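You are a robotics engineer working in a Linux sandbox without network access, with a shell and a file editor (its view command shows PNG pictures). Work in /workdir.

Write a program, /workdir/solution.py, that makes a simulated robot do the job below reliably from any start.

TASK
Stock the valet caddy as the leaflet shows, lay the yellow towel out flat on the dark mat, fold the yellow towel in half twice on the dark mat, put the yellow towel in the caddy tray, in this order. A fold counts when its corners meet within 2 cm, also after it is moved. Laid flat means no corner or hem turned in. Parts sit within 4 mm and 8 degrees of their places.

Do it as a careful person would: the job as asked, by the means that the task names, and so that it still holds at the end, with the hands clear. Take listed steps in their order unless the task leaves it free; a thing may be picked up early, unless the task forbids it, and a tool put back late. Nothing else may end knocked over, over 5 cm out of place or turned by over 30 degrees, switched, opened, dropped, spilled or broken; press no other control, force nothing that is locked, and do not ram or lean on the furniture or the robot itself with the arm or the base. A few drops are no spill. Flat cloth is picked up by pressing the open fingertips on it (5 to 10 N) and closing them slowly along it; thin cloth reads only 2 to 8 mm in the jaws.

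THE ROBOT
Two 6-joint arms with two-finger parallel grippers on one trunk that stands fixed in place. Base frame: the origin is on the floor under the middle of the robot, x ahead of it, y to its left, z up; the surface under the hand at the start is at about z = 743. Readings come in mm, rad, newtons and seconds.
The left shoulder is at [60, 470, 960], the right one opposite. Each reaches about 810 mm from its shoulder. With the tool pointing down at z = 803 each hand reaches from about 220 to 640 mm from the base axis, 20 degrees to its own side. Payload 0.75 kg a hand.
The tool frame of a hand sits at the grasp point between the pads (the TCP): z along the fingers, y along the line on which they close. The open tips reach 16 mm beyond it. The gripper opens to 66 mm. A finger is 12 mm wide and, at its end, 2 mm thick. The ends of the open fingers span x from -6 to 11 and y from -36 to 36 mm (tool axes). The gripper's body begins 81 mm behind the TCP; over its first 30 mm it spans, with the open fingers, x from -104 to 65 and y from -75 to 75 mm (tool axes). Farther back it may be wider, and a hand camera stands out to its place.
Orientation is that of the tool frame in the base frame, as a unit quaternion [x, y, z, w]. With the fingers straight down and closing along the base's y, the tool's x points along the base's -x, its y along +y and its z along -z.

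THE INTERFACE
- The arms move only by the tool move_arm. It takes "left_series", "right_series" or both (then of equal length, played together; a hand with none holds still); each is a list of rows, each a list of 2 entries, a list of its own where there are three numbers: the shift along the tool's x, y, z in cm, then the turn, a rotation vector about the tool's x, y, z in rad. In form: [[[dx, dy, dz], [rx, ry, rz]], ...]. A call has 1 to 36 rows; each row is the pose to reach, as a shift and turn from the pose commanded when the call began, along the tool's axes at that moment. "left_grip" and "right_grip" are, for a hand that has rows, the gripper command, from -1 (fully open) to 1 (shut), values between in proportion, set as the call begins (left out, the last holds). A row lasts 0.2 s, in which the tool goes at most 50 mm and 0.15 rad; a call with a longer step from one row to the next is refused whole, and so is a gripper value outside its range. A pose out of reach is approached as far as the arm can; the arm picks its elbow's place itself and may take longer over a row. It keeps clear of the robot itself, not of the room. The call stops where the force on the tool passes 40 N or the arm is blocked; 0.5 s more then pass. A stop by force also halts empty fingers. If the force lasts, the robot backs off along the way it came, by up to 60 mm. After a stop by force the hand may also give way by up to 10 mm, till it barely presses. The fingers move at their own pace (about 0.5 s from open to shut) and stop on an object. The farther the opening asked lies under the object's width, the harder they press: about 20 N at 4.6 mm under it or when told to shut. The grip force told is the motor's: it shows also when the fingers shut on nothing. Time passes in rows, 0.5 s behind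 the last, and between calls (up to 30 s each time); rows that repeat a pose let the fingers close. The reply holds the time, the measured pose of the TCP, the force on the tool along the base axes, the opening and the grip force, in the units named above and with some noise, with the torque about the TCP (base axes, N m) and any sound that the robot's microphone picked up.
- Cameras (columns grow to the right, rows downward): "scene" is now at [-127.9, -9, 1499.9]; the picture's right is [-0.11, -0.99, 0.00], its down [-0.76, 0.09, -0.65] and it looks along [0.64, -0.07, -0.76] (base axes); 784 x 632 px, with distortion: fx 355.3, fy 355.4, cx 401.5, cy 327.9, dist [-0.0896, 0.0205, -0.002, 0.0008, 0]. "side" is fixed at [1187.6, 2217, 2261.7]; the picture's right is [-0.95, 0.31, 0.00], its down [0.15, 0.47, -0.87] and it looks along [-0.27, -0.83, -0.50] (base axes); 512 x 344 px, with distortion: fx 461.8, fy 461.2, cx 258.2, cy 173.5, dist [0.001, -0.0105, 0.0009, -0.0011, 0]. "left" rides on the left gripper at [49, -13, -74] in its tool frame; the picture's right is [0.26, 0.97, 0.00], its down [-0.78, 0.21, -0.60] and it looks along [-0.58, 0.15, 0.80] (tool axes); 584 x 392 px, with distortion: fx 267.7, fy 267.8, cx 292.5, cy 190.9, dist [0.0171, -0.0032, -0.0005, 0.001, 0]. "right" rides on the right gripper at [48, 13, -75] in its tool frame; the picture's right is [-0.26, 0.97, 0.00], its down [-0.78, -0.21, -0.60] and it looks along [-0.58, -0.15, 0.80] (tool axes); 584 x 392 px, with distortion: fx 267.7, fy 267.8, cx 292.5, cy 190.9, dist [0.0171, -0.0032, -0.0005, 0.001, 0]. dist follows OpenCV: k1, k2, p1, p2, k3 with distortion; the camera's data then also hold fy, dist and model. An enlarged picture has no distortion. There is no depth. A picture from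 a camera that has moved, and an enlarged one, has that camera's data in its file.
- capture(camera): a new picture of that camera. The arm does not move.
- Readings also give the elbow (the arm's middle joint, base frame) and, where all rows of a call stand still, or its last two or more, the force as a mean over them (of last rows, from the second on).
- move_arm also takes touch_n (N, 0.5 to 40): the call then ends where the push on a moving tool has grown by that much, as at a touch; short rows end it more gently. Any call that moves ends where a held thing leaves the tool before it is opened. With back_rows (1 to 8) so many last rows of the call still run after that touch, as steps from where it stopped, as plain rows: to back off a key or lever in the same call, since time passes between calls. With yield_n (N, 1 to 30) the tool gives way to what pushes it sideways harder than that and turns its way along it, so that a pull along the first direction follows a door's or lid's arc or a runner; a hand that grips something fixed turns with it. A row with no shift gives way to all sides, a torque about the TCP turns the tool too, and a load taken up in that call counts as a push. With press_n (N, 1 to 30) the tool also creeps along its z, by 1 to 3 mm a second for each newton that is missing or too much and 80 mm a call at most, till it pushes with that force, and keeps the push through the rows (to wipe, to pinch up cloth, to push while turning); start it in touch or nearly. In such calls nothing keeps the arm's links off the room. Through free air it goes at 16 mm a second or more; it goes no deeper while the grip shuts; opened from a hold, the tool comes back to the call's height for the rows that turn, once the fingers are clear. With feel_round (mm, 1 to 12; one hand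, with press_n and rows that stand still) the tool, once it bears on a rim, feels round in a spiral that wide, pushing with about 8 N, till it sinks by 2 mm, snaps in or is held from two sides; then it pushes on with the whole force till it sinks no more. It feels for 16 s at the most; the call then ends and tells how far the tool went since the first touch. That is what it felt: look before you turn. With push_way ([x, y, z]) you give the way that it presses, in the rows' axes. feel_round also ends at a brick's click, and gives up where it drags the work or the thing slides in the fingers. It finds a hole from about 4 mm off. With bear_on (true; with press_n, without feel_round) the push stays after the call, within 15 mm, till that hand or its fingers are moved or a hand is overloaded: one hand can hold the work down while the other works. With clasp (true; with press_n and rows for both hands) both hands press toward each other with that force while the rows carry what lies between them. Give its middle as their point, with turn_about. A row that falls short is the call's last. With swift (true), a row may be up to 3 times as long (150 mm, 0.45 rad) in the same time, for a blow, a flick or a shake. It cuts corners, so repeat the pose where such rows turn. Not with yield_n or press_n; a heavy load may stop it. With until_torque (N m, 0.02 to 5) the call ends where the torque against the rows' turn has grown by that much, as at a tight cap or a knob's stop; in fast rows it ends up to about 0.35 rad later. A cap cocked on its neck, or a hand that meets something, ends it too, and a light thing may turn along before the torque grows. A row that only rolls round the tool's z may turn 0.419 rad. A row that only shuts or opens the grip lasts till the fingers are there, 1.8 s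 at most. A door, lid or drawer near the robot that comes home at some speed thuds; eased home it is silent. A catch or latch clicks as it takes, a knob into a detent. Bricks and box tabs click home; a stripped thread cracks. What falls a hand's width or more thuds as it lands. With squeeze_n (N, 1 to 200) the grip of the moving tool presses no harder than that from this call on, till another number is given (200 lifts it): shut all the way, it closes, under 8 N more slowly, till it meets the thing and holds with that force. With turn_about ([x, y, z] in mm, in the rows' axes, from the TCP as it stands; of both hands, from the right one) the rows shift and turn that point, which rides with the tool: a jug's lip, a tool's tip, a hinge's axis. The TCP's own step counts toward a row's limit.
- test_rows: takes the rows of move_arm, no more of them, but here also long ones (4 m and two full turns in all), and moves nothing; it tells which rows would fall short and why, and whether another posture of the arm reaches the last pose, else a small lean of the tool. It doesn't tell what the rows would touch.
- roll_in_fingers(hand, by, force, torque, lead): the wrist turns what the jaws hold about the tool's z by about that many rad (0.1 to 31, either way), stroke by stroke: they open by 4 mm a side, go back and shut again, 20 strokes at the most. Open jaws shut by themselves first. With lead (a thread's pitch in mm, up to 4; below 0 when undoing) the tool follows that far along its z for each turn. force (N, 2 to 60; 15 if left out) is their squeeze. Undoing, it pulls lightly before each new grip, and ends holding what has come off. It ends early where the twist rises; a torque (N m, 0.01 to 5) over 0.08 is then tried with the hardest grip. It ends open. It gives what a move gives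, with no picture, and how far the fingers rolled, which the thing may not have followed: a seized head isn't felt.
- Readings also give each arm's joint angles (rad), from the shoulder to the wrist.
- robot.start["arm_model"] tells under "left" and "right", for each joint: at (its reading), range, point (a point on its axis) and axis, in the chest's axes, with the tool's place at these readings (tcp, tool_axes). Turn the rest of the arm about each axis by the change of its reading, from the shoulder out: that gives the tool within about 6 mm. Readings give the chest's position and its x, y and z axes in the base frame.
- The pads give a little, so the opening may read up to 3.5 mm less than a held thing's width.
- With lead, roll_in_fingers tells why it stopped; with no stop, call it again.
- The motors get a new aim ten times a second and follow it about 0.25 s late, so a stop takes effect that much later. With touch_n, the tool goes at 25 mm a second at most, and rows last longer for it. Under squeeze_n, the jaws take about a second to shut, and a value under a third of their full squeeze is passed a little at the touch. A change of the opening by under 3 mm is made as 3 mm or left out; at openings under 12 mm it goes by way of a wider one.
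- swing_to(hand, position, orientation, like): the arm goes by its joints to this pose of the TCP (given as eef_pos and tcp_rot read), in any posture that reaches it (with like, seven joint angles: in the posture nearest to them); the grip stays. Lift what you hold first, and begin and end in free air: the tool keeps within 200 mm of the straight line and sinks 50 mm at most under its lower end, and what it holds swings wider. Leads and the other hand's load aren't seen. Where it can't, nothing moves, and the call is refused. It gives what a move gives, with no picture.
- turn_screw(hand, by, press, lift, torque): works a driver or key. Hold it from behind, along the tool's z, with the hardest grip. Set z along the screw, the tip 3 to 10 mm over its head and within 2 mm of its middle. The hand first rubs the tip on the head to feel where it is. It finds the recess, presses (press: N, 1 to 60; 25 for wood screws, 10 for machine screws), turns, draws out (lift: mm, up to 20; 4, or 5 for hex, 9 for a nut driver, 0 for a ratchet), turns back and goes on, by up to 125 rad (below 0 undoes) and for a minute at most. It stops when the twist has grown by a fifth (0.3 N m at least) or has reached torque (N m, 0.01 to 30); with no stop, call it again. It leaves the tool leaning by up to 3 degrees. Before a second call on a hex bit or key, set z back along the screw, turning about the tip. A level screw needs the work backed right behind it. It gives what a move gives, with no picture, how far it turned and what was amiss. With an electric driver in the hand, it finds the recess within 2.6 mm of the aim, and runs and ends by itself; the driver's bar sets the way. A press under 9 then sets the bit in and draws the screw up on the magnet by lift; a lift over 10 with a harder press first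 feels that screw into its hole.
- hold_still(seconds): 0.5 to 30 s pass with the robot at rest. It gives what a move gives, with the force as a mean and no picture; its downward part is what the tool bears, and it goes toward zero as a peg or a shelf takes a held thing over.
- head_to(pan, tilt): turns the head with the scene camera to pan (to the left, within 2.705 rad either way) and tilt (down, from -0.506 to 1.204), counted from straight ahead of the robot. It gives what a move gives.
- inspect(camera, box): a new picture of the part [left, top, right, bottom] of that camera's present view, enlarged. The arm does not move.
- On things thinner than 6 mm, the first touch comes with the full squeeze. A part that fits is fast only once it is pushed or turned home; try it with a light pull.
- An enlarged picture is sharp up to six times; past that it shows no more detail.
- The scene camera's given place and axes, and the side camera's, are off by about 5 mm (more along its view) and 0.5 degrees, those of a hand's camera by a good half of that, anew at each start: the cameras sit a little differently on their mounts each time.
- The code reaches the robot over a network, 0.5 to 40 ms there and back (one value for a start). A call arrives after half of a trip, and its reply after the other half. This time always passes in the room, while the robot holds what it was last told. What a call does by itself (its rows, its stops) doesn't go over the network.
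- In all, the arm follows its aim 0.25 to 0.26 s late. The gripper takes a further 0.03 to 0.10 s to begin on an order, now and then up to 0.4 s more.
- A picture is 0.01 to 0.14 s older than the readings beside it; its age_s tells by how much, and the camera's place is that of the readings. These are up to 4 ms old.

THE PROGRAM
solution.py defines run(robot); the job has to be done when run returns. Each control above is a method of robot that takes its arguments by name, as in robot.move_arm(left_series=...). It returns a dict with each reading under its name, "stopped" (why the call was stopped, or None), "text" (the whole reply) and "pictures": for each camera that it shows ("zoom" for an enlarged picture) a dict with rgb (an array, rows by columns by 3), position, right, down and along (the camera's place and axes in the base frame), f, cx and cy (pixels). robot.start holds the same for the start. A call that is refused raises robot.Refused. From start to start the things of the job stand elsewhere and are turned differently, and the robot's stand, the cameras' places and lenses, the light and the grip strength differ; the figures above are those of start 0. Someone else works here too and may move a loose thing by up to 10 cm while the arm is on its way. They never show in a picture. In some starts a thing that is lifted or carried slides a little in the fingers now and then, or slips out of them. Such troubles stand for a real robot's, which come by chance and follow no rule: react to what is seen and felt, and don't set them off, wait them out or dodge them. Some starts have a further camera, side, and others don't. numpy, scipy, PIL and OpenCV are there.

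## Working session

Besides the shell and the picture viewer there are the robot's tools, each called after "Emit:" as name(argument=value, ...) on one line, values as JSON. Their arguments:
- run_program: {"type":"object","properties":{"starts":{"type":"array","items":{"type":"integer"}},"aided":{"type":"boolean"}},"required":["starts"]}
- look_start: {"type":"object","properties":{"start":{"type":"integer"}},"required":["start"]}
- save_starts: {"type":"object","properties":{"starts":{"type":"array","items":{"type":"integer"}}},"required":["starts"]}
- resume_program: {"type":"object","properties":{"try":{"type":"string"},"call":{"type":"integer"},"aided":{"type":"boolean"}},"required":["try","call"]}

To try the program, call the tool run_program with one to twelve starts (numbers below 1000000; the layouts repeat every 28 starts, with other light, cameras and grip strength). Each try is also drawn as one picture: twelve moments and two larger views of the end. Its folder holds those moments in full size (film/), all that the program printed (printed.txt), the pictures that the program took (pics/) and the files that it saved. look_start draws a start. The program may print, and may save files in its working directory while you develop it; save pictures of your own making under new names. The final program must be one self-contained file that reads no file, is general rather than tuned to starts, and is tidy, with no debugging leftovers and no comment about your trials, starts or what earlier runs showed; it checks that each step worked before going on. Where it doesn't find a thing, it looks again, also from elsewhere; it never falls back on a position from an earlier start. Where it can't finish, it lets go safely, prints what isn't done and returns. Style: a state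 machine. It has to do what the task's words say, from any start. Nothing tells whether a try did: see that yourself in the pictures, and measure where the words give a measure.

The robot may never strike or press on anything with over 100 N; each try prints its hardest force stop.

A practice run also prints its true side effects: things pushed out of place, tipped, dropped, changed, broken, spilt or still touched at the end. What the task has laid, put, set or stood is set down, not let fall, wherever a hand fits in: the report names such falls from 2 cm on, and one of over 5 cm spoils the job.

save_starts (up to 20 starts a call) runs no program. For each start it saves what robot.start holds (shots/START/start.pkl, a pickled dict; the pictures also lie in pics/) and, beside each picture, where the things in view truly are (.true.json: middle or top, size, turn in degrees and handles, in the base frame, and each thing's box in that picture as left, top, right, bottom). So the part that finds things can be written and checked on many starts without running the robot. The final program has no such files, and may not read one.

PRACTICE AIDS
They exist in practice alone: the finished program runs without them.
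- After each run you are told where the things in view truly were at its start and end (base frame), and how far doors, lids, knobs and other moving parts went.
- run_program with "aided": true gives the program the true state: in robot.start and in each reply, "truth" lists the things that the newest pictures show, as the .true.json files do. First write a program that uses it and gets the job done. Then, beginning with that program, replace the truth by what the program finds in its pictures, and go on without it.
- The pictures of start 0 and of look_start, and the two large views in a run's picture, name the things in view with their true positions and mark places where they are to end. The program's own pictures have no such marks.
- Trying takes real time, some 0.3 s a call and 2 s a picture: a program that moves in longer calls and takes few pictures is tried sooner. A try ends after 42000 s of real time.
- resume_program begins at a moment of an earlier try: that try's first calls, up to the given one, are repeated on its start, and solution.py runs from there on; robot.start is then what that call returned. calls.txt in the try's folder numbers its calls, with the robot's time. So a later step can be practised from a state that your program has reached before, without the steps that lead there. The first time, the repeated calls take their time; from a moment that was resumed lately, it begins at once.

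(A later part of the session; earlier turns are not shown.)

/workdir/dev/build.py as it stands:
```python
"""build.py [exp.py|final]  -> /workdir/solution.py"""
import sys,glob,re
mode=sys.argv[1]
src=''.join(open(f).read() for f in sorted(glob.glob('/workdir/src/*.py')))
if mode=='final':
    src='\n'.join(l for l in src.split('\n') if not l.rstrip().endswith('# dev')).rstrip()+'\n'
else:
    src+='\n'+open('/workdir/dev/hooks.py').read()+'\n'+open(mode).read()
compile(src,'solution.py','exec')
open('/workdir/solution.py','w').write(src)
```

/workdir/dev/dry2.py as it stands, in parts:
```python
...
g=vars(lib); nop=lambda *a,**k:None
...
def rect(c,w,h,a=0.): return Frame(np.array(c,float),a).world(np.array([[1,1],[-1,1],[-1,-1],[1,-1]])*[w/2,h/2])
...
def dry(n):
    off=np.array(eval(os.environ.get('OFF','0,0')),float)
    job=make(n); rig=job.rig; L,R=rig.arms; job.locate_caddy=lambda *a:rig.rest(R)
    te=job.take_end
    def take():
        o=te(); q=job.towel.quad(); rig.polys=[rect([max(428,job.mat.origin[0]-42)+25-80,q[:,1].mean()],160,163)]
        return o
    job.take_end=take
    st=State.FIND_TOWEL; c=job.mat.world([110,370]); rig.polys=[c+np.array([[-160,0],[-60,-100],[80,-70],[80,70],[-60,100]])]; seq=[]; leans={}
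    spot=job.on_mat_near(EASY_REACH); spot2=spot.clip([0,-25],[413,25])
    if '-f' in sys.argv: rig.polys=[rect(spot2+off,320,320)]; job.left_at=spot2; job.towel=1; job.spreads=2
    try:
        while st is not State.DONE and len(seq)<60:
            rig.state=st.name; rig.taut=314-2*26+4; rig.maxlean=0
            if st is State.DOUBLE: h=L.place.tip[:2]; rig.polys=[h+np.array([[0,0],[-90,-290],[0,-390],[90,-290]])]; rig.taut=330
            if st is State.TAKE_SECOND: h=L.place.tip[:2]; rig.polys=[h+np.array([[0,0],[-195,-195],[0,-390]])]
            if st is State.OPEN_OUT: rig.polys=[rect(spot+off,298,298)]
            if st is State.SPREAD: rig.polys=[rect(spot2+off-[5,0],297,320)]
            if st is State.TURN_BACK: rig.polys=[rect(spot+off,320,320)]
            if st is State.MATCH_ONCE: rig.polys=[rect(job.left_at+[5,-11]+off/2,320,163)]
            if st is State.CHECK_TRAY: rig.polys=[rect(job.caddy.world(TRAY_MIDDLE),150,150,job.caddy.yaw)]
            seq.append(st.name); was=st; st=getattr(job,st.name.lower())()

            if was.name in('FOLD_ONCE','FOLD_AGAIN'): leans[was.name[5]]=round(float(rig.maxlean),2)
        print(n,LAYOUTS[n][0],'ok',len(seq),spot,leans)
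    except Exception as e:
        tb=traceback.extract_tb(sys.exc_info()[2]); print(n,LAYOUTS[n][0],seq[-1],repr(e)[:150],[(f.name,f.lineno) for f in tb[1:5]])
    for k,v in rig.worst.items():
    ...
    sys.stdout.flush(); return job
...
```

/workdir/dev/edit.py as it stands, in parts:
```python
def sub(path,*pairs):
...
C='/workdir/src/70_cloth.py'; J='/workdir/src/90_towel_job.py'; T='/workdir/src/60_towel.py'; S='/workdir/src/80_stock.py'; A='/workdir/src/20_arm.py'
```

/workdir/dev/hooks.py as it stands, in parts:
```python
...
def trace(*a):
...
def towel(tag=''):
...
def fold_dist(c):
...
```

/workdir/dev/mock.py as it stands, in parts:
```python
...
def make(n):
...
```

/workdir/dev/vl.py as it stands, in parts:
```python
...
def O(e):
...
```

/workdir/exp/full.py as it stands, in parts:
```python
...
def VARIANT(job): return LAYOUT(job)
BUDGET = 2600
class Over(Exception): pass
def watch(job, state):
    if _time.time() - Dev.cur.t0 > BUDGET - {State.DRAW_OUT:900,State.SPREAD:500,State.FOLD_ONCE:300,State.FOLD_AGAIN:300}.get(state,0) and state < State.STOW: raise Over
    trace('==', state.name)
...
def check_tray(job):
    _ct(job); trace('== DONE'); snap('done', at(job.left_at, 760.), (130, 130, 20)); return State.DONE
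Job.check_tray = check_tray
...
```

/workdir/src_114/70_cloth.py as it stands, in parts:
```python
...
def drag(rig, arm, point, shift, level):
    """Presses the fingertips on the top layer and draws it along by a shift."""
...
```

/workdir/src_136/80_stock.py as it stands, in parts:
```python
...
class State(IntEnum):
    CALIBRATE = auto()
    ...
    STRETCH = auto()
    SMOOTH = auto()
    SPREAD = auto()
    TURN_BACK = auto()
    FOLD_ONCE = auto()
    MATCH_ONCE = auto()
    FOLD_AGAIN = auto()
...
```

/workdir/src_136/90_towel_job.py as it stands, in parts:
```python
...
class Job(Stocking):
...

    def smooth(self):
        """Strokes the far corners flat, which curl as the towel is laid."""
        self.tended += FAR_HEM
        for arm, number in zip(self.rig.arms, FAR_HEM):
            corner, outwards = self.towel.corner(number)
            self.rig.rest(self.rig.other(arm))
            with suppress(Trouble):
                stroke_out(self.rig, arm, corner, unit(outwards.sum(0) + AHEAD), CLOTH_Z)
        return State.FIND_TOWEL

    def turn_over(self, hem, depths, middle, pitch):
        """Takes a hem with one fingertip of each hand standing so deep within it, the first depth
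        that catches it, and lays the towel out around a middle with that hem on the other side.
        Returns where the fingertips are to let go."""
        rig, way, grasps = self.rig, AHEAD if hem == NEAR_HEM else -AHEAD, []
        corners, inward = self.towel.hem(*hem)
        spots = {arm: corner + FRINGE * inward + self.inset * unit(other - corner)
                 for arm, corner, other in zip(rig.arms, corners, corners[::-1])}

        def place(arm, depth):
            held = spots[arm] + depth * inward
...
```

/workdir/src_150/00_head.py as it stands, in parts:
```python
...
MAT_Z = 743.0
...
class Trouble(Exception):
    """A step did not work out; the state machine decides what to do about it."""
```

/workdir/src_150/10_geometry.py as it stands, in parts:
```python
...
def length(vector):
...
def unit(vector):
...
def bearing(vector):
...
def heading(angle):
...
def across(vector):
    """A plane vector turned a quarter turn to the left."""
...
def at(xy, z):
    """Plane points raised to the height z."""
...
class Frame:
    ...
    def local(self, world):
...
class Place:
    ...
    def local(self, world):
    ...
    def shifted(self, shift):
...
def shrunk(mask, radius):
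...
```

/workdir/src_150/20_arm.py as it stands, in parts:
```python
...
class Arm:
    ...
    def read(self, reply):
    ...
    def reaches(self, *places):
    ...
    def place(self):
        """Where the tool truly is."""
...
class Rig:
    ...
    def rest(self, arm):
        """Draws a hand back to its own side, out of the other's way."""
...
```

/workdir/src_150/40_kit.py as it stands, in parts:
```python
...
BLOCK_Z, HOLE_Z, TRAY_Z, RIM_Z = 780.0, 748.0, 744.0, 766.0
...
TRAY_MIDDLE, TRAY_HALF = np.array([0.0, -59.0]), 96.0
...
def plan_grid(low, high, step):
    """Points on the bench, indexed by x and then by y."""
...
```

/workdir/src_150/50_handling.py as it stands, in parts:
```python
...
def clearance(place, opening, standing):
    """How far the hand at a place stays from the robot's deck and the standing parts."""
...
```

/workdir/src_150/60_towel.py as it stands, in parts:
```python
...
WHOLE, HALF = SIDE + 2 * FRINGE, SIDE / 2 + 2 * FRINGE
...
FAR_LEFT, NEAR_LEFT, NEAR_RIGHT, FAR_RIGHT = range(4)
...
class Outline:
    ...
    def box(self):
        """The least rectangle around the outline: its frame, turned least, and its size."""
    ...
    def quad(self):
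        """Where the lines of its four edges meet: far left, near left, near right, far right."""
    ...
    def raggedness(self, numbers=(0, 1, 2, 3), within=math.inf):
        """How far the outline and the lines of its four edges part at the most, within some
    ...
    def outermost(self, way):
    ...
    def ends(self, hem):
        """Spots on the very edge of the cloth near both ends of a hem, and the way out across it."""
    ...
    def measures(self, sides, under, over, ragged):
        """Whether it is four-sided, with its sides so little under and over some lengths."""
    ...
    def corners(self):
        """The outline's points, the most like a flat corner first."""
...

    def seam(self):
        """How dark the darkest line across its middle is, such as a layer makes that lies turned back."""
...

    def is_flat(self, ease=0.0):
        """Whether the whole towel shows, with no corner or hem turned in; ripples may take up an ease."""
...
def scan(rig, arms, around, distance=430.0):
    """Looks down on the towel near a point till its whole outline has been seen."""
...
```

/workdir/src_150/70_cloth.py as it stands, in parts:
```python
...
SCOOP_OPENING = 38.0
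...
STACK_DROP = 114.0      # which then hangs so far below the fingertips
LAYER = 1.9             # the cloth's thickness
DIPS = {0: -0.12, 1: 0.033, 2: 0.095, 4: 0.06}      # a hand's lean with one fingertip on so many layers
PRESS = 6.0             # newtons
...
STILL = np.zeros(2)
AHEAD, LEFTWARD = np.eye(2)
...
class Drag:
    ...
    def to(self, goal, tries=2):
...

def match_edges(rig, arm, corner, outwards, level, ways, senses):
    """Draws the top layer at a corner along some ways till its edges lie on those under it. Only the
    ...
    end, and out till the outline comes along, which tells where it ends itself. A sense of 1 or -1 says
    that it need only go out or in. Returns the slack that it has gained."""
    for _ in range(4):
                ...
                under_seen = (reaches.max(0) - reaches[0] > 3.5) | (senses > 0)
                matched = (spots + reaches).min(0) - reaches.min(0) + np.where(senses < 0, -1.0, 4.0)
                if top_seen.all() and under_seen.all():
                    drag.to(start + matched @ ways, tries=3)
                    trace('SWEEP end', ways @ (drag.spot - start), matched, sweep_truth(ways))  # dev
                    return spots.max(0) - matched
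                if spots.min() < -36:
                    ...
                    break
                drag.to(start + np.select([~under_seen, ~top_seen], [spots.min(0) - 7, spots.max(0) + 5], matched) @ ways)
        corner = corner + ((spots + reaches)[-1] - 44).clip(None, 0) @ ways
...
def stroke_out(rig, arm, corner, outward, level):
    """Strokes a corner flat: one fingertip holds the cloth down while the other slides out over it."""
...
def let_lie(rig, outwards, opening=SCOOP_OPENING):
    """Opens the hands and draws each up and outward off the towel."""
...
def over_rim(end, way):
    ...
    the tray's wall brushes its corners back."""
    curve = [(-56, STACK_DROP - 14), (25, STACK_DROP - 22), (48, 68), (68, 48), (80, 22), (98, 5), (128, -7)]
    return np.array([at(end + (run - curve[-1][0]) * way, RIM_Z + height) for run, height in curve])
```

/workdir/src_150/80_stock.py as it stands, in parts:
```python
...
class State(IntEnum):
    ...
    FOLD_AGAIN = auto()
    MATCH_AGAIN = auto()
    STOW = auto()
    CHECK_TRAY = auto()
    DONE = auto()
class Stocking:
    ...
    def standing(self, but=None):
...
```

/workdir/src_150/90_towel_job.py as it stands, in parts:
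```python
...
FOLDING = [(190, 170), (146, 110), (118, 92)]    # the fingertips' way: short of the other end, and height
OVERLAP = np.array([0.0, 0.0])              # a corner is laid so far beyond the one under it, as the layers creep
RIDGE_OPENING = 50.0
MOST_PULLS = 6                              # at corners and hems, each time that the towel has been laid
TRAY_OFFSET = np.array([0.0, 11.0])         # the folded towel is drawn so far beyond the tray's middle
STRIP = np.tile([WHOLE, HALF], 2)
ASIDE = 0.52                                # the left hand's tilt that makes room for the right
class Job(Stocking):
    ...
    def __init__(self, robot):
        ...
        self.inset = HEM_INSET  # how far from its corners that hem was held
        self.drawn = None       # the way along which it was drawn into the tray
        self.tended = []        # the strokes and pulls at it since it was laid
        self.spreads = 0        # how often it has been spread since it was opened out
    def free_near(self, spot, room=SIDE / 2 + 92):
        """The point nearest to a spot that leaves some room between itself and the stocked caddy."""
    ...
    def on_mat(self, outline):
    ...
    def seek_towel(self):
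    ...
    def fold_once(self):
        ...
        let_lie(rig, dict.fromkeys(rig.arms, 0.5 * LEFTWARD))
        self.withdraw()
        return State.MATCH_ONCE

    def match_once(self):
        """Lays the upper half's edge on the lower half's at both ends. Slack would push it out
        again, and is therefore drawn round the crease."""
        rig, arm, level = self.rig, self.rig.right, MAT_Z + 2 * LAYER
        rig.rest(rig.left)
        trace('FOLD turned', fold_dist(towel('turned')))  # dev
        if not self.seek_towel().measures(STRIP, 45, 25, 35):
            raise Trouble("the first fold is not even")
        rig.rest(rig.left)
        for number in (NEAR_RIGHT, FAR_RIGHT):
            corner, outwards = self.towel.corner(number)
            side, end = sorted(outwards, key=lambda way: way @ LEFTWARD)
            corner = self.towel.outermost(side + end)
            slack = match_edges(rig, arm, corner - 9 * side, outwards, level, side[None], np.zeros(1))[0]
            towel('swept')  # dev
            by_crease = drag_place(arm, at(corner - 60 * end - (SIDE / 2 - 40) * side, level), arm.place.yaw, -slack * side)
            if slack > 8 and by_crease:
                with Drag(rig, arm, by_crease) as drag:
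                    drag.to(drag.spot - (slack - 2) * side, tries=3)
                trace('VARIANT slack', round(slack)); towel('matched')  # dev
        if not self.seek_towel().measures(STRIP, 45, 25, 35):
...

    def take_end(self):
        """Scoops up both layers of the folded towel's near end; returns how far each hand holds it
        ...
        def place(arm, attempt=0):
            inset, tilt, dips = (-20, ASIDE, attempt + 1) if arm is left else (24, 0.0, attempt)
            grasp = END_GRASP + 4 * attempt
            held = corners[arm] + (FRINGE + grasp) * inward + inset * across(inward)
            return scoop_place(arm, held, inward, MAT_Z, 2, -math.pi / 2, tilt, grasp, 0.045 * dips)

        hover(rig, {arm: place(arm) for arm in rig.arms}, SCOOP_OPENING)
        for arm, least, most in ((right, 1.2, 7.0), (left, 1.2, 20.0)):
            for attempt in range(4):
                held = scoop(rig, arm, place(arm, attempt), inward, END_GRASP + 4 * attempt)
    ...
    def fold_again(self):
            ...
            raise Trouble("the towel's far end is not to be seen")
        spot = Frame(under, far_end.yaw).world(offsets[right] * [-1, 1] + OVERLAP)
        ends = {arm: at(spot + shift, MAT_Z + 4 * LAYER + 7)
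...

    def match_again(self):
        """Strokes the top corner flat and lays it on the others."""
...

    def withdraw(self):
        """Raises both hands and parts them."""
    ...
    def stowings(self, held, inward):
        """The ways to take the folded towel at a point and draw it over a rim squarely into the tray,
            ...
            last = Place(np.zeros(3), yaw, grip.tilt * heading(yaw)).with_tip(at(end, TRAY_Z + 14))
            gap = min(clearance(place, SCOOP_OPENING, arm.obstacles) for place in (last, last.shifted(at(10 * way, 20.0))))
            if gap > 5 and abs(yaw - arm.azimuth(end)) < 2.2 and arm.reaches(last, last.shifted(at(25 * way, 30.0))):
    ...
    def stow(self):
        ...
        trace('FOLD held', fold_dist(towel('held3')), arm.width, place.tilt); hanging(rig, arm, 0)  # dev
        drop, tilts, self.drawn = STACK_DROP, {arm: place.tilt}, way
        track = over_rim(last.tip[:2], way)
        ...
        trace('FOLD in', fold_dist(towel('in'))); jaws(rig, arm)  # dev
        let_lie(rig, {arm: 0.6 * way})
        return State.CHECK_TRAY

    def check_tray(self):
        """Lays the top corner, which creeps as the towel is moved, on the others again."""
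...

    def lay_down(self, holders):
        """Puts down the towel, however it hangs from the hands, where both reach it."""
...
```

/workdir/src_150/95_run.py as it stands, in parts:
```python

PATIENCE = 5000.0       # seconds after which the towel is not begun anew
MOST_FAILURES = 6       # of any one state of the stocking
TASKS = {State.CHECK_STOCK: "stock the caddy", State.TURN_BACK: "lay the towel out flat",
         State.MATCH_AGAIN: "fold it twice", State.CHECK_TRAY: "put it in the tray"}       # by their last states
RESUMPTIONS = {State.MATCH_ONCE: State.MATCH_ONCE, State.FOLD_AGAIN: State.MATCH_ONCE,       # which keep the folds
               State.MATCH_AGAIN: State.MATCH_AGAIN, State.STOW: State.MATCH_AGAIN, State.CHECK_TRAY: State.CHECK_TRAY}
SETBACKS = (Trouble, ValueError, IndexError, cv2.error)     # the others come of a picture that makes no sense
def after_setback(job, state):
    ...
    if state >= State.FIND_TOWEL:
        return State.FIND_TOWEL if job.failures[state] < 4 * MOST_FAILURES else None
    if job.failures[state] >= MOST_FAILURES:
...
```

```bash
cd /workdir; python3 - <<'E'
import sys; sys.path.insert(0,'dev')
from edit import *
s=open(T).read()
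a=s.index('    def seam(self):'); b=s.index('    def is_flat(')
s=s[:a]+'''    def seams(self):
        """The area of the thin dark lines well within it, as the edges of layers make that lie askew."""
        offsets, darkness = plan_grid([-12, -12], [12.5, 12.5], 1.0), []
        for way in heading(np.arange(12) * math.pi / 12):
            line, band = (np.exp(-length(offsets @ np.c_[way / 5, across(way) / width]) ** 2 / 2) for width in (1.0, 2.2))
            darkness.append(cv2.filter2D(self.shade, -1, band / band.sum() - line / line.sum()))
        lines = np.max(darkness, 0)[shrunk(self.mask, 15)]
        return int((lines > max(0.013, 4 * np.median(lines))).sum())

    def is_stacked(self, number, most_seams):
        """Whether it is a quarter of the towel, whose layers meet at one of its corners."""
        if self.measures(HALF, 99, 99, 99): trace('STACK', self.raggedness((number,), 45), self.seams())  # dev
        return self.measures(HALF, 40, 25, 30) and self.raggedness((number,), 45) < 10.5 and self.seams() < most_seams

'''+s[b:]
open(T,'w').write(s)
sub(S,('''    MATCH_AGAIN = auto()
    STOW = auto()
''','''    SMOOTH = auto()
    CHECK_FOLDS = auto()
    STOW = auto()
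    MATCH_AGAIN = auto()
'''))
sub(C,('2: 0.095,','2: 0.108,'),
('def match_edges(rig, arm, corner, outwards, level, ways, senses):','def match_edges(rig, arm, corner, outwards, level, ways, senses, beyond):'),
('''    that it need only go out or in. Returns the slack that it has gained."""''','''    that it need only go out or in. The cloth lags the fingertips, so they end a step beyond the match."""'''),
(' - reaches.min(0) + np.where(senses < 0, -1.0, 4.0)',' - reaches.min(0)'),
('drag.to(start + matched @ ways, tries=3)','drag.to(start + matched @ ways + beyond, tries=3)'),
('return spots.max(0) - matched','return'),
('spots.max(0) + 5], matched) @ ways)','spots.max(0) + 5], matched + ways @ beyond) @ ways)'))
s=open(C).read()
old=s[s.index("                drag.to(start + np.select("):]; old=old[:old.index('\n')+1]
sub(C,(old,'''                probes = [spots.min(0) - 7, spots.max(0) + 5]
                drag.to(start + np.select([~under_seen, ~top_seen], probes, matched + ways @ beyond) @ ways)
'''))
s=open(J).read()
a=s.index('    def match_once(self):'); b=s.index('    def take_end(self):')
s=s[:a]+'''    def match_once(self):
        """Lays the upper half's edge on the lower half's at both ends. It creeps ahead as the hand
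        presses on the far end, and is drawn back at the near one."""
        rig = self.rig
        rig.rest(rig.left)
        trace('FOLD turned', fold_dist(towel('turned')))  # dev
        if not self.seek_towel().measures(STRIP, 45, 25, 35):
            raise Trouble("the first fold is not even")
        rig.rest(rig.left)
        for number, out, back in ((FAR_RIGHT, 3.0, 0.0), (NEAR_RIGHT, 1.5, 3.5)):
            outwards = self.towel.corner(number)[1]
            side, end = sorted(outwards, key=lambda way: way @ LEFTWARD)
            corner = self.towel.outermost(side + end) - 9 * side
            match_edges(rig, rig.right, corner, outwards, MAT_Z + 2 * LAYER, side[None], np.zeros(1), out * side + back * end)
            towel('swept')  # dev
        if not self.seek_towel().measures(STRIP, 45, 25, 35):
            raise Trouble("the first fold is not even")
        return State.FOLD_AGAIN

'''+s[b:]
a=s.index('    def match_again(self):'); b=s.index('    def withdraw(self):')
s=s[:a]+'''    def smooth(self):
        """Strokes the top corner flat."""
        rig = self.rig
        if not self.seek_towel().measures(HALF, 35, 35, 40):
            raise Trouble("the second fold is not even")
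        trace('FRAME', self.towel.box()[0].yaw); trace('FOLD rough', fold_dist(towel('rough')))  # dev
        rig.rest(rig.left)
        corner, outwards = self.towel.corner(FAR_RIGHT)
        stroke_out(rig, rig.right, corner, unit([2, 1] @ outwards), MAT_Z + 4 * LAYER)
        towel('smoothed')  # dev
        return State.CHECK_FOLDS

    def check_folds(self):
        outline = self.seek_towel()
        trace('FRAME', self.towel.box()[0].yaw, self.on_mat(outline)); trace('FOLD2', fold_dist(towel('fold2')))  # dev
        if not outline.is_stacked(FAR_RIGHT, 120):
            raise Trouble("the folded towel's corners do not meet")
        return State.STOW

'''+s[b:]
a=s.index('    def check_tray(self):'); b=s.index('    def lay_down(self')
s=s[:a]+'''    def scan_tray(self):
        """Looks at the towel in the tray; returns the number of the corner at which its layers end."""
        self.towel = scan(self.rig, [self.rig.right], self.left_at, 330)
        if not self.towel.measures(HALF, 45, 35, 50):
            raise Trouble("the towel does not lie folded in the tray")
        return length(self.towel.quad() - self.shunned).argmax()

    def match_again(self):
        """Lays the top corner, which creeps as the towel is moved, on the others again."""
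        outwards = self.towel.corner(self.scan_tray())[1]
        return State.CHECK_TRAY

    def check_tray(self):
        number = self.scan_tray()
        trace('FINAL', fold_dist(towel('tidied')))  # dev
        if not self.towel.is_stacked(number, 55):
            raise Trouble("the towel's corners do not meet in the tray")
        return State.DONE

'''+s[b:]
s=s.replace('''        outwards = self.towel.corner(self.scan_tray())[1]
        return State.CHECK_TRAY
''','''        number = self.scan_tray()
        c = towel('tray'); trace('TRAY', self.caddy.local(self.towel.middle) - TRAY_MIDDLE, fold_dist(c))  # dev
        outwards = self.towel.corner(number)[1]
        corner, senses = self.towel.outermost(outwards.sum(0)), np.where(outwards @ self.creep > 0.5, -1, 1)
        match_edges(self.rig, self.rig.right, corner, outwards, TRAY_Z + 4 * LAYER, outwards, senses, 2.5 * outwards.sum(0))
        self.creep = STILL
        return State.CHECK_TRAY
''')
open(J,'w').write(s)
sub(J,('OVERLAP = np.array([0.0, 0.0])              # a corner is laid so far beyond the one under it, as the layers creep\n',''),
(' * [-1, 1] + OVERLAP)',' * [-1, 1])'),
('np.array([0.0, 11.0])','np.array([0.0, 18.0])'),
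("        self.drawn = None       # the way along which it was drawn into the tray\n","        self.creep = STILL      # the way in which its top layer has crept as it was drawn into the tray\n"),
("drop, tilts, self.drawn = STACK_DROP, {arm: place.tilt}, way","drop, tilts, self.creep = STACK_DROP, {arm: place.tilt}, way + across(way)"),
('''        self.withdraw()
        return State.MATCH_AGAIN''','''        self.withdraw()
        return State.SMOOTH'''),
('''        let_lie(rig, {arm: 0.6 * way})
        return State.CHECK_TRAY''','''        let_lie(rig, {arm: 0.6 * way})
        return State.MATCH_AGAIN'''),
("inset, tilt, dips = (-20, ASIDE, attempt + 1) if arm is left else (24, 0.0, attempt)","inset, tilt, dip = (-20, ASIDE, 0.02) if arm is left else (24, 0.0, 0.0)"),
("grasp, 0.045 * dips)","grasp, dip + 0.04 * attempt)"),
("for arm, least, most in ((right, 1.2, 7.0), (left, 1.2, 20.0)):\n            for attempt in range(4):","for arm, both, most in ((right, 2.25, 7.0), (left, 1.2, 20.0)):     # the jaws' gap with both layers, and with a wad\n            for attempt, least in enumerate((both, 1.2, 1.2, 1.2)):"))
sub(C,('(98, 5), (128, -7)]','(98, 5), (135, -7)]'))
R='src/95_run.py'
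sub(R,('State.MATCH_AGAIN: "fold it twice"','State.CHECK_FOLDS: "fold it twice"'),
('State.MATCH_AGAIN: State.MATCH_AGAIN, State.STOW: State.MATCH_AGAIN, State.CHECK_TRAY: State.CHECK_TRAY}','State.SMOOTH: State.CHECK_FOLDS, State.STOW: State.CHECK_FOLDS,\n               State.MATCH_AGAIN: State.MATCH_AGAIN, State.CHECK_TRAY: State.MATCH_AGAIN}'),
('4 * MOST_FAILURES','10 * MOST_FAILURES'))
sub('dev/dry2.py',('if st is State.CHECK_TRAY:','if st is State.MATCH_AGAIN:'))
E
grep -n "def across" -A4 src/10_geometry.py; cd dev; python3 - <<'E'
from vl import *
v=[]
for e in S:
    if e['tag'] in('fold2','tidied'):
        o=O(e); o.shade=o.shade.astype(float); r=lines(o); C=e['C']; D=C[:,None]-C; n=int(length(o.quad()-np.median(C[:,:2],0)).argmin())
        v.append((e['tag'],1000*np.median(r[shrunk(o.mask,15)]),length(D[...,:2]).max()<=20.5,length(D).max()<=20.5,o.is_stacked(n,120 if e['tag']=='fold2' else 55)))
for t in ('fold2','tidied'):
    a=[x for x in v if x[0]==t]; print(t,np.percentile([x[1] for x in a],[0,10,50,90,100]),Counter(('xy' if x[2] else '--','3d' if x[3] else '--','pass' if x[4] else 'reject') for x in a))
E
```

```text
34:def across(vector):
35-    """A plane vector turned a quarter turn to the left."""
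36-    vector = np.asarray(vector, float)
37-    return np.stack([-vector[..., 1], vector[..., 0]], -1)
38-
fold2 [0.55 1.21 1.59 2.06 2.34] Counter({('xy', '3d', 'pass'): 33, ('--', '--', 'reject'): 22, ('--', '--', 'pass'): 4, ('xy', '3d', 'reject'): 2, ('xy', '--', 'pass'): 2, ('xy', '--', 'reject'): 1})
tidied [0.79 1.29 1.66 1.95 2.45] Counter({('xy', '3d', 'pass'): 16, ('--', '--', 'reject'): 14, ('xy', '--', 'pass'): 6, ('--', '--', 'pass'): 5, ('xy', '--', 'reject'): 2})
```

```bash
cd /workdir; sed -i 's/max(0.013, 4 \* np.median(lines))/max(0.013, 5 * np.median(lines))/' src/60_towel.py; cd dev; cat > st1.py <<'E'
from dry2 import *
g['trace']=nop
for n in range(int(sys.argv[1]),28,2):
    job=make(n); out=[]
    for a in job.rig.arms: a.obstacles=job.standing()
    x=max(428,job.mat.origin[0]-42)+25-80; y=min(0,job.free_near([0,max(-40,job.mat.origin[1]-50)],244.)[1])-80
    class T: quad=lambda s:rect([x,y],160,163)
    job.towel=T()
    for off in (11,18,24):
        lib.TRAY_OFFSET[1]=off
        out.append([(round(bearing(w),1),round(l.yaw,1),round(clearance(l,SCOOP_OPENING,job.standing()))) for _,l,w in job.stowings(np.array([x-80+54,y]),AHEAD)])
    print(n,out[1],'' if [o[:2] for o in out[0]][:1]==[o[:2] for o in out[1]][:1]==[o[:2] for o in out[2]][:1] else ('DIFF',out[0],out[2]))
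E
time (python3 st1.py 0 > /tmp/a0 & python3 st1.py 1 > /tmp/a1; wait); sort -n /tmp/a0 /tmp/a1 | sed 's/np.float64//g'; time (python3 dry2.py -f 12 & python3 dry2.py -f 5; wait)
```

```text
shy (0.6, 0.0) sq 3 -2 0 12 [435.0, -60.0] ok 9 [428. -19.] {'O': 0.92, 'A': 0.54}
shy (0.6, 0.0) sq 3 -2 0 5 [485.0, -160.0] ok 13 [ 451. -119.] {'O': 1.02, 'A': 0.54}Traceback (most recent call last):
  File "/workdir/dev/st1.py", line 11, in <module>
    out.append([(round(bearing(w),1),round(l.yaw,1),round(clearance(l,SCOOP_OPENING,job.standing()))) for _,l,w in job.stowings(np.array([x-80+54,y]),AHEAD)])
                                                                                                                   ~~~~~~~~~~~~^^^^^^^^^^^^^^^^^^^^^^^^^^^^^
  File "/workdir/src/90_towel_job.py", line 436, in stowings
    trace('LAID', quarters, roll, laid.yaw - packet.yaw + self.towel.box()[0].yaw, 0, 0)  # dev
                                                          ^^^^^^^^^^^^^^
AttributeError: 'T' object has no attribute 'box'
Traceback (most recent call last):
  File "/workdir/dev/st1.py", line 11, in <module>
    out.append([(round(bearing(w),1),round(l.yaw,1),round(clearance(l,SCOOP_OPENING,job.standing()))) for _,l,w in job.stowings(np.array([x-80+54,y]),AHEAD)])
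                                                                                                                   ~~~~~~~~~~~~^^^^^^^^^^^^^^^^^^^^^^^^^^^^^
  File "/workdir/src/90_towel_job.py", line 436, in stowings
    trace('LAID', quarters, roll, laid.yaw - packet.yaw + self.towel.box()[0].yaw, 0, 0)  # dev
                                                          ^^^^^^^^^^^^^^
AttributeError: 'T' object has no attribute 'box'

real	0m0.728s
user	0m1.217s
sys	0m0.097s

real	0m15.746s
user	0m24.528s
sys	0m1.474s
```

```bash
cd /workdir/dev; sed -i 's/class T: quad=lambda s:rect(\[x,y\],160,163)/class T: quad=lambda s:rect([x,y],160,163); box=lambda s:[Frame(STILL,0.)]/' st1.py; time (python3 st1.py 0 > /tmp/a0 & python3 st1.py 1 > /tmp/a1; wait); sort -n /tmp/a0 /tmp/a1 | sed 's/np.float64//g'
```

```text
0 [(2.0, (0.5), 15), (0.5, (-1.1), 40)] ('DIFF', [(2.0, (0.5), 22), (0.5, (-1.1), 40)], [(0.5, (-1.1), 40)])
1 [(2.3, (0.7), 15), (0.7, (-0.9), 40)] ('DIFF', [(2.3, (0.7), 22), (0.7, (-0.9), 40)], [(0.7, (-0.9), 40)])
2 [(1.6, (-0.0), 15), (-0.0, (1.6), 31), (-0.0, (-1.6), 40)] ('DIFF', [(1.6, (-0.0), 22), (-0.0, (1.6), 31), (-0.0, (-1.6), 40)], [(-0.0, (1.6), 31), (-0.0, (-1.6), 40)])
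3 [(1.5, (-0.1), 31), (-1.7, (-0.1), 31)] 
4 [(0.8, (-0.8), 15), (2.3, (-2.4), 40), (2.3, (0.8), 31), (-0.8, (0.8), 31), (-0.8, (-2.4), 40)] ('DIFF', [(0.8, (-0.8), 22), (2.3, (-2.4), 40), (2.3, (0.8), 31), (-0.8, (0.8), 31), (-0.8, (-2.4), 40)], [(2.3, (-2.4), 40), (2.3, (0.8), 31), (-0.8, (0.8), 31), (-0.8, (-2.4), 40)])
5 [(1.0, (-0.5), 15), (2.6, (-2.1), 40), (2.6, (1.0), 31), (-0.5, (1.0), 31), (-0.5, (-2.1), 40)] ('DIFF', [(1.0, (-0.5), 22), (2.6, (-2.1), 40), (2.6, (1.0), 31), (-0.5, (1.0), 31), (-0.5, (-2.1), 40)], [(2.6, (-2.1), 40), (2.6, (1.0), 31), (-0.5, (1.0), 31), (-0.5, (-2.1), 40)])
6 [(0.4, (1.9), 15), (0.4, (-1.2), 15), (1.9, (0.4), 31), (-1.2, (0.4), 31)] ('DIFF', [(0.4, (1.9), 22), (0.4, (-1.2), 22), (1.9, (0.4), 31), (-1.2, (0.4), 31)], [(1.9, (0.4), 31), (-1.2, (0.4), 31)])
7 [(0.1, (1.7), 15), (0.1, (-1.4), 15), (1.7, (0.1), 31), (-1.4, (0.1), 31)] ('DIFF', [(0.1, (1.7), 22), (0.1, (-1.4), 22), (1.7, (0.1), 31), (-1.4, (0.1), 31)], [(1.7, (0.1), 31), (-1.4, (0.1), 31)])
8 [(1.9, (0.3), 15), (0.3, (1.9), 31), (0.3, (-1.3), 40)] ('DIFF', [(1.9, (0.3), 22), (0.3, (1.9), 31), (0.3, (-1.3), 40)], [(0.3, (1.9), 31), (0.3, (-1.3), 40)])
9 [(0.6, (2.2), 15), (0.6, (-1.0), 15), (2.2, (0.6), 31), (-1.0, (0.6), 31)] ('DIFF', [(0.6, (2.2), 22), (0.6, (-1.0), 22), (2.2, (0.6), 31), (-1.0, (0.6), 31)], [(2.2, (0.6), 31), (-1.0, (0.6), 31)])
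10 [(-1.4, (0.2), 15), (0.2, (1.8), 40), (0.2, (-1.4), 31)] ('DIFF', [(-1.4, (0.2), 22), (0.2, (1.8), 40), (0.2, (-1.4), 31)], [(0.2, (1.8), 40), (0.2, (-1.4), 31)])
11 [(1.6, (0.0), 15), (0.0, (1.6), 31), (0.0, (-1.5), 40)] ('DIFF', [(1.6, (0.0), 22), (0.0, (1.6), 31), (0.0, (-1.5), 40)], [(0.0, (1.6), 31), (0.0, (-1.5), 40)])
12 [(0.9, (-0.7), 15), (2.5, (-2.3), 40), (2.5, (0.9), 31), (-0.7, (0.9), 31), (-0.7, (-2.3), 40)] ('DIFF', [(0.9, (-0.7), 22), (2.5, (-2.3), 40), (2.5, (0.9), 31), (-0.7, (0.9), 31), (-0.7, (-2.3), 40)], [(2.5, (-2.3), 40), (2.5, (0.9), 31), (-0.7, (0.9), 31), (-0.7, (-2.3), 40)])
13 [(1.7, (0.1), 15)] ('DIFF', [(1.7, (0.1), 22)], [(0.1, (1.7), 31), (0.1, (-1.5), 40)])
14 [(0.3, (1.9), 15), (0.3, (-1.3), 15), (1.9, (0.3), 31), (-1.3, (0.3), 31)] ('DIFF', [(1.9, (0.3), 31), (-1.3, (0.3), 31)], [(1.9, (0.3), 31), (-1.3, (0.3), 31)])
15 [(2.8, (-2.0), 15), (2.8, (1.2), 15), (-2.0, (-0.4), 40), (1.2, (-0.4), 40)] ('DIFF', [(2.8, (-2.0), 22), (2.8, (1.2), 22), (-2.0, (-0.4), 40), (1.2, (-0.4), 40)], [(-2.0, (-0.4), 40), (1.2, (-0.4), 40)])
16 [(1.7, (0.1), 15), (0.1, (1.7), 31), (0.1, (-1.4), 40)] ('DIFF', [(1.7, (0.1), 22), (0.1, (1.7), 31), (0.1, (-1.4), 40)], [(0.1, (1.7), 31), (0.1, (-1.4), 40)])
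17 [(-0.2, (1.4), 15), (-0.2, (-1.7), 15), (1.4, (-0.2), 31), (-1.7, (-0.2), 31)] ('DIFF', [(-0.2, (1.4), 22), (-0.2, (-1.7), 22), (1.4, (-0.2), 31), (-1.7, (-0.2), 31)], [(1.4, (-0.2), 31), (-1.7, (-0.2), 31)])
18 [(1.9, (0.3), 15), (0.3, (1.9), 31), (0.3, (-1.3), 40)] ('DIFF', [(1.9, (0.3), 22), (0.3, (1.9), 31), (0.3, (-1.3), 40)], [(0.3, (1.9), 31), (0.3, (-1.3), 40)])
19 [(3.1, (-1.6), 15), (3.1, (1.5), 15), (-1.6, (-0.0), 40), (1.5, (-0.0), 40)] ('DIFF', [(3.1, (-1.6), 22), (3.1, (1.5), 22), (-1.6, (-0.0), 40), (1.5, (-0.0), 40)], [(-1.6, (-0.0), 40), (1.5, (-0.0), 40)])
20 [(-0.1, (1.5), 15), (-0.1, (-1.7), 15), (1.5, (-0.1), 31), (-1.7, (-0.1), 31)] ('DIFF', [(-0.1, (1.5), 22), (-0.1, (-1.7), 22), (1.5, (-0.1), 31), (-1.7, (-0.1), 31)], [(1.5, (-0.1), 31), (-1.7, (-0.1), 31)])
21 [(1.6, (0.1), 31), (-1.5, (0.1), 31)] 
22 [(-3.0, (-1.5), 15), (-3.0, (1.7), 15), (-1.5, (0.1), 40), (1.7, (0.1), 40)] ('DIFF', [(-3.0, (-1.5), 22), (-3.0, (1.7), 22), (-1.5, (0.1), 40), (1.7, (0.1), 40)], [(-1.5, (0.1), 40), (1.7, (0.1), 40)])
23 [(1.9, (0.3), 15), (0.3, (1.9), 31), (0.3, (-1.2), 40)] ('DIFF', [(1.9, (0.3), 22), (0.3, (1.9), 31), (0.3, (-1.2), 40)], [(0.3, (1.9), 31), (0.3, (-1.2), 40)])
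24 [(0.3, (1.9), 15), (0.3, (-1.3), 15), (1.9, (0.3), 31), (-1.3, (0.3), 31)] ('DIFF', [(0.3, (1.9), 22), (0.3, (-1.3), 22), (1.9, (0.3), 31), (-1.3, (0.3), 31)], [(1.9, (0.3), 31), (-1.3, (0.3), 31)])
25 [(1.4, (-0.2), 15), (2.9, (-1.8), 40), (2.9, (1.4), 31), (-0.2, (1.4), 31), (-0.2, (-1.8), 40)] ('DIFF', [(1.4, (-0.2), 22), (2.9, (-1.8), 40), (2.9, (1.4), 31), (-0.2, (1.4), 31), (-0.2, (-1.8), 40)], [(2.9, (-1.8), 40), (2.9, (1.4), 31), (-0.2, (1.4), 31), (-0.2, (-1.8), 40)])
26 [(-0.3, (1.3), 40), (-0.3, (-1.8), 31), (2.9, (1.3), 40)] 
27 [(2.0, (0.5), 15), (0.5, (-1.1), 40)] ('DIFF', [(2.0, (0.5), 22), (0.5, (-1.1), 40)], [(0.5, (-1.1), 40)])
real	0m3.021s
user	0m5.697s
sys	0m0.133s
```

```bash
cd /workdir; python3 - <<'E'
import sys; sys.path.insert(0,'dev')
from edit import *
sub(J,('np.array([0.0, 18.0])','np.array([0.0, 16.0])'),('{arm: 0.6 * way}','{arm: 0.45 * way}'),('last.shifted(at(10 * way, 20.0))','last.shifted(at(8 * way, 20.0))'))
sub(C,('(135, -7)','(133, -7)'))
sub('exp/full.py',('BUDGET = 2600','BUDGET = 4900'),('State.DRAW_OUT:900','State.DRAW_OUT:800'))
sub('src/95_run.py',('PATIENCE = 5000.0 ','PATIENCE = 9000.0 '))
E
cat dev/b.sh; dev/b.sh full; cat src/95_run.py | head -24; cd dev; (python3 dry2.py -f 13 & python3 dry2.py -f 22; wait)
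```

```text
#!/bin/bash
# b.sh exp1 exp2 ... : concatenates experiments and builds
cd /workdir; rm -f /tmp/exp.py; for f in "$@"; do cat exp/$f.py >> /tmp/exp.py; done; python3 dev/build.py /tmp/exp.py


PATIENCE = 9000.0       # seconds after which the towel is not begun anew
MOST_FAILURES = 6       # of any one state of the stocking
TASKS = {State.CHECK_STOCK: "stock the caddy", State.TURN_BACK: "lay the towel out flat",
         State.CHECK_FOLDS: "fold it twice", State.CHECK_TRAY: "put it in the tray"}       # by their last states
RESUMPTIONS = {State.MATCH_ONCE: State.MATCH_ONCE, State.FOLD_AGAIN: State.MATCH_ONCE,       # which keep the folds
               State.SMOOTH: State.CHECK_FOLDS, State.STOW: State.CHECK_FOLDS,
               State.MATCH_AGAIN: State.MATCH_AGAIN, State.CHECK_TRAY: State.MATCH_AGAIN}
SETBACKS = (Trouble, ValueError, IndexError, cv2.error)     # the others come of a picture that makes no sense


def after_setback(job, state):
    """The state with which to go on once one has failed; None if it is time to give up."""
    job.failures[state] += 1
    if state in RESUMPTIONS and job.failures[state] % 3:
        return RESUMPTIONS[state]
    if state >= State.FIND_TOWEL:
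        return State.FIND_TOWEL if job.failures[state] < 10 * MOST_FAILURES else None
    if job.failures[state] >= MOST_FAILURES:
        return None
    return State.FIND_CADDY if state >= State.STAND_UP else state


shy (0.6, 0.0) sq 2 2 0 13 [435.0, -60.0] ok 9 [428. -19.] {'O': 0.92, 'A': 0.54}
     ('parts', 'STOW') (11, ('right', [351.0, -493.0, 782.0], 0.1, [0.0, 0.0]))
shy (0.6, 0.0) sq 2 -2 0 22 [385.0, 40.0] ok 9 [419.   0.] {'O': 0.73, 'A': 0.54}
     ('parts', 'STOW') (11, ('right', [379.0, -380.0, 782.0], -1.47, [0.0, -0.0]))
```

```bash
cd /workdir; sed -i "s/(130, 130, 20)); return State.DONE/(130, 130, 20)); return State.FIND_TOWEL/" exp/full.py; dev/b.sh full; tail -12 solution.py; cp -r src src_151
```

```text
    trace('==', state.name)
    if job.caddy: save_job(job)
def blame(t): trace('TROUBLE' if isinstance(t, Trouble) else 'CRASH', t if isinstance(t, Trouble) else _tb.format_exc()[-700:].replace('\n', ' '))
_ct = Job.check_tray
def check_tray(job):
    _ct(job); trace('== DONE'); snap('done', at(job.left_at, 760.), (130, 130, 20)); return State.FIND_TOWEL
Job.check_tray = check_tray
_run = run
def main(robot):
    Dev.jaws = False
    with suppress(Over): _run(robot)
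run=guarded(main)
```

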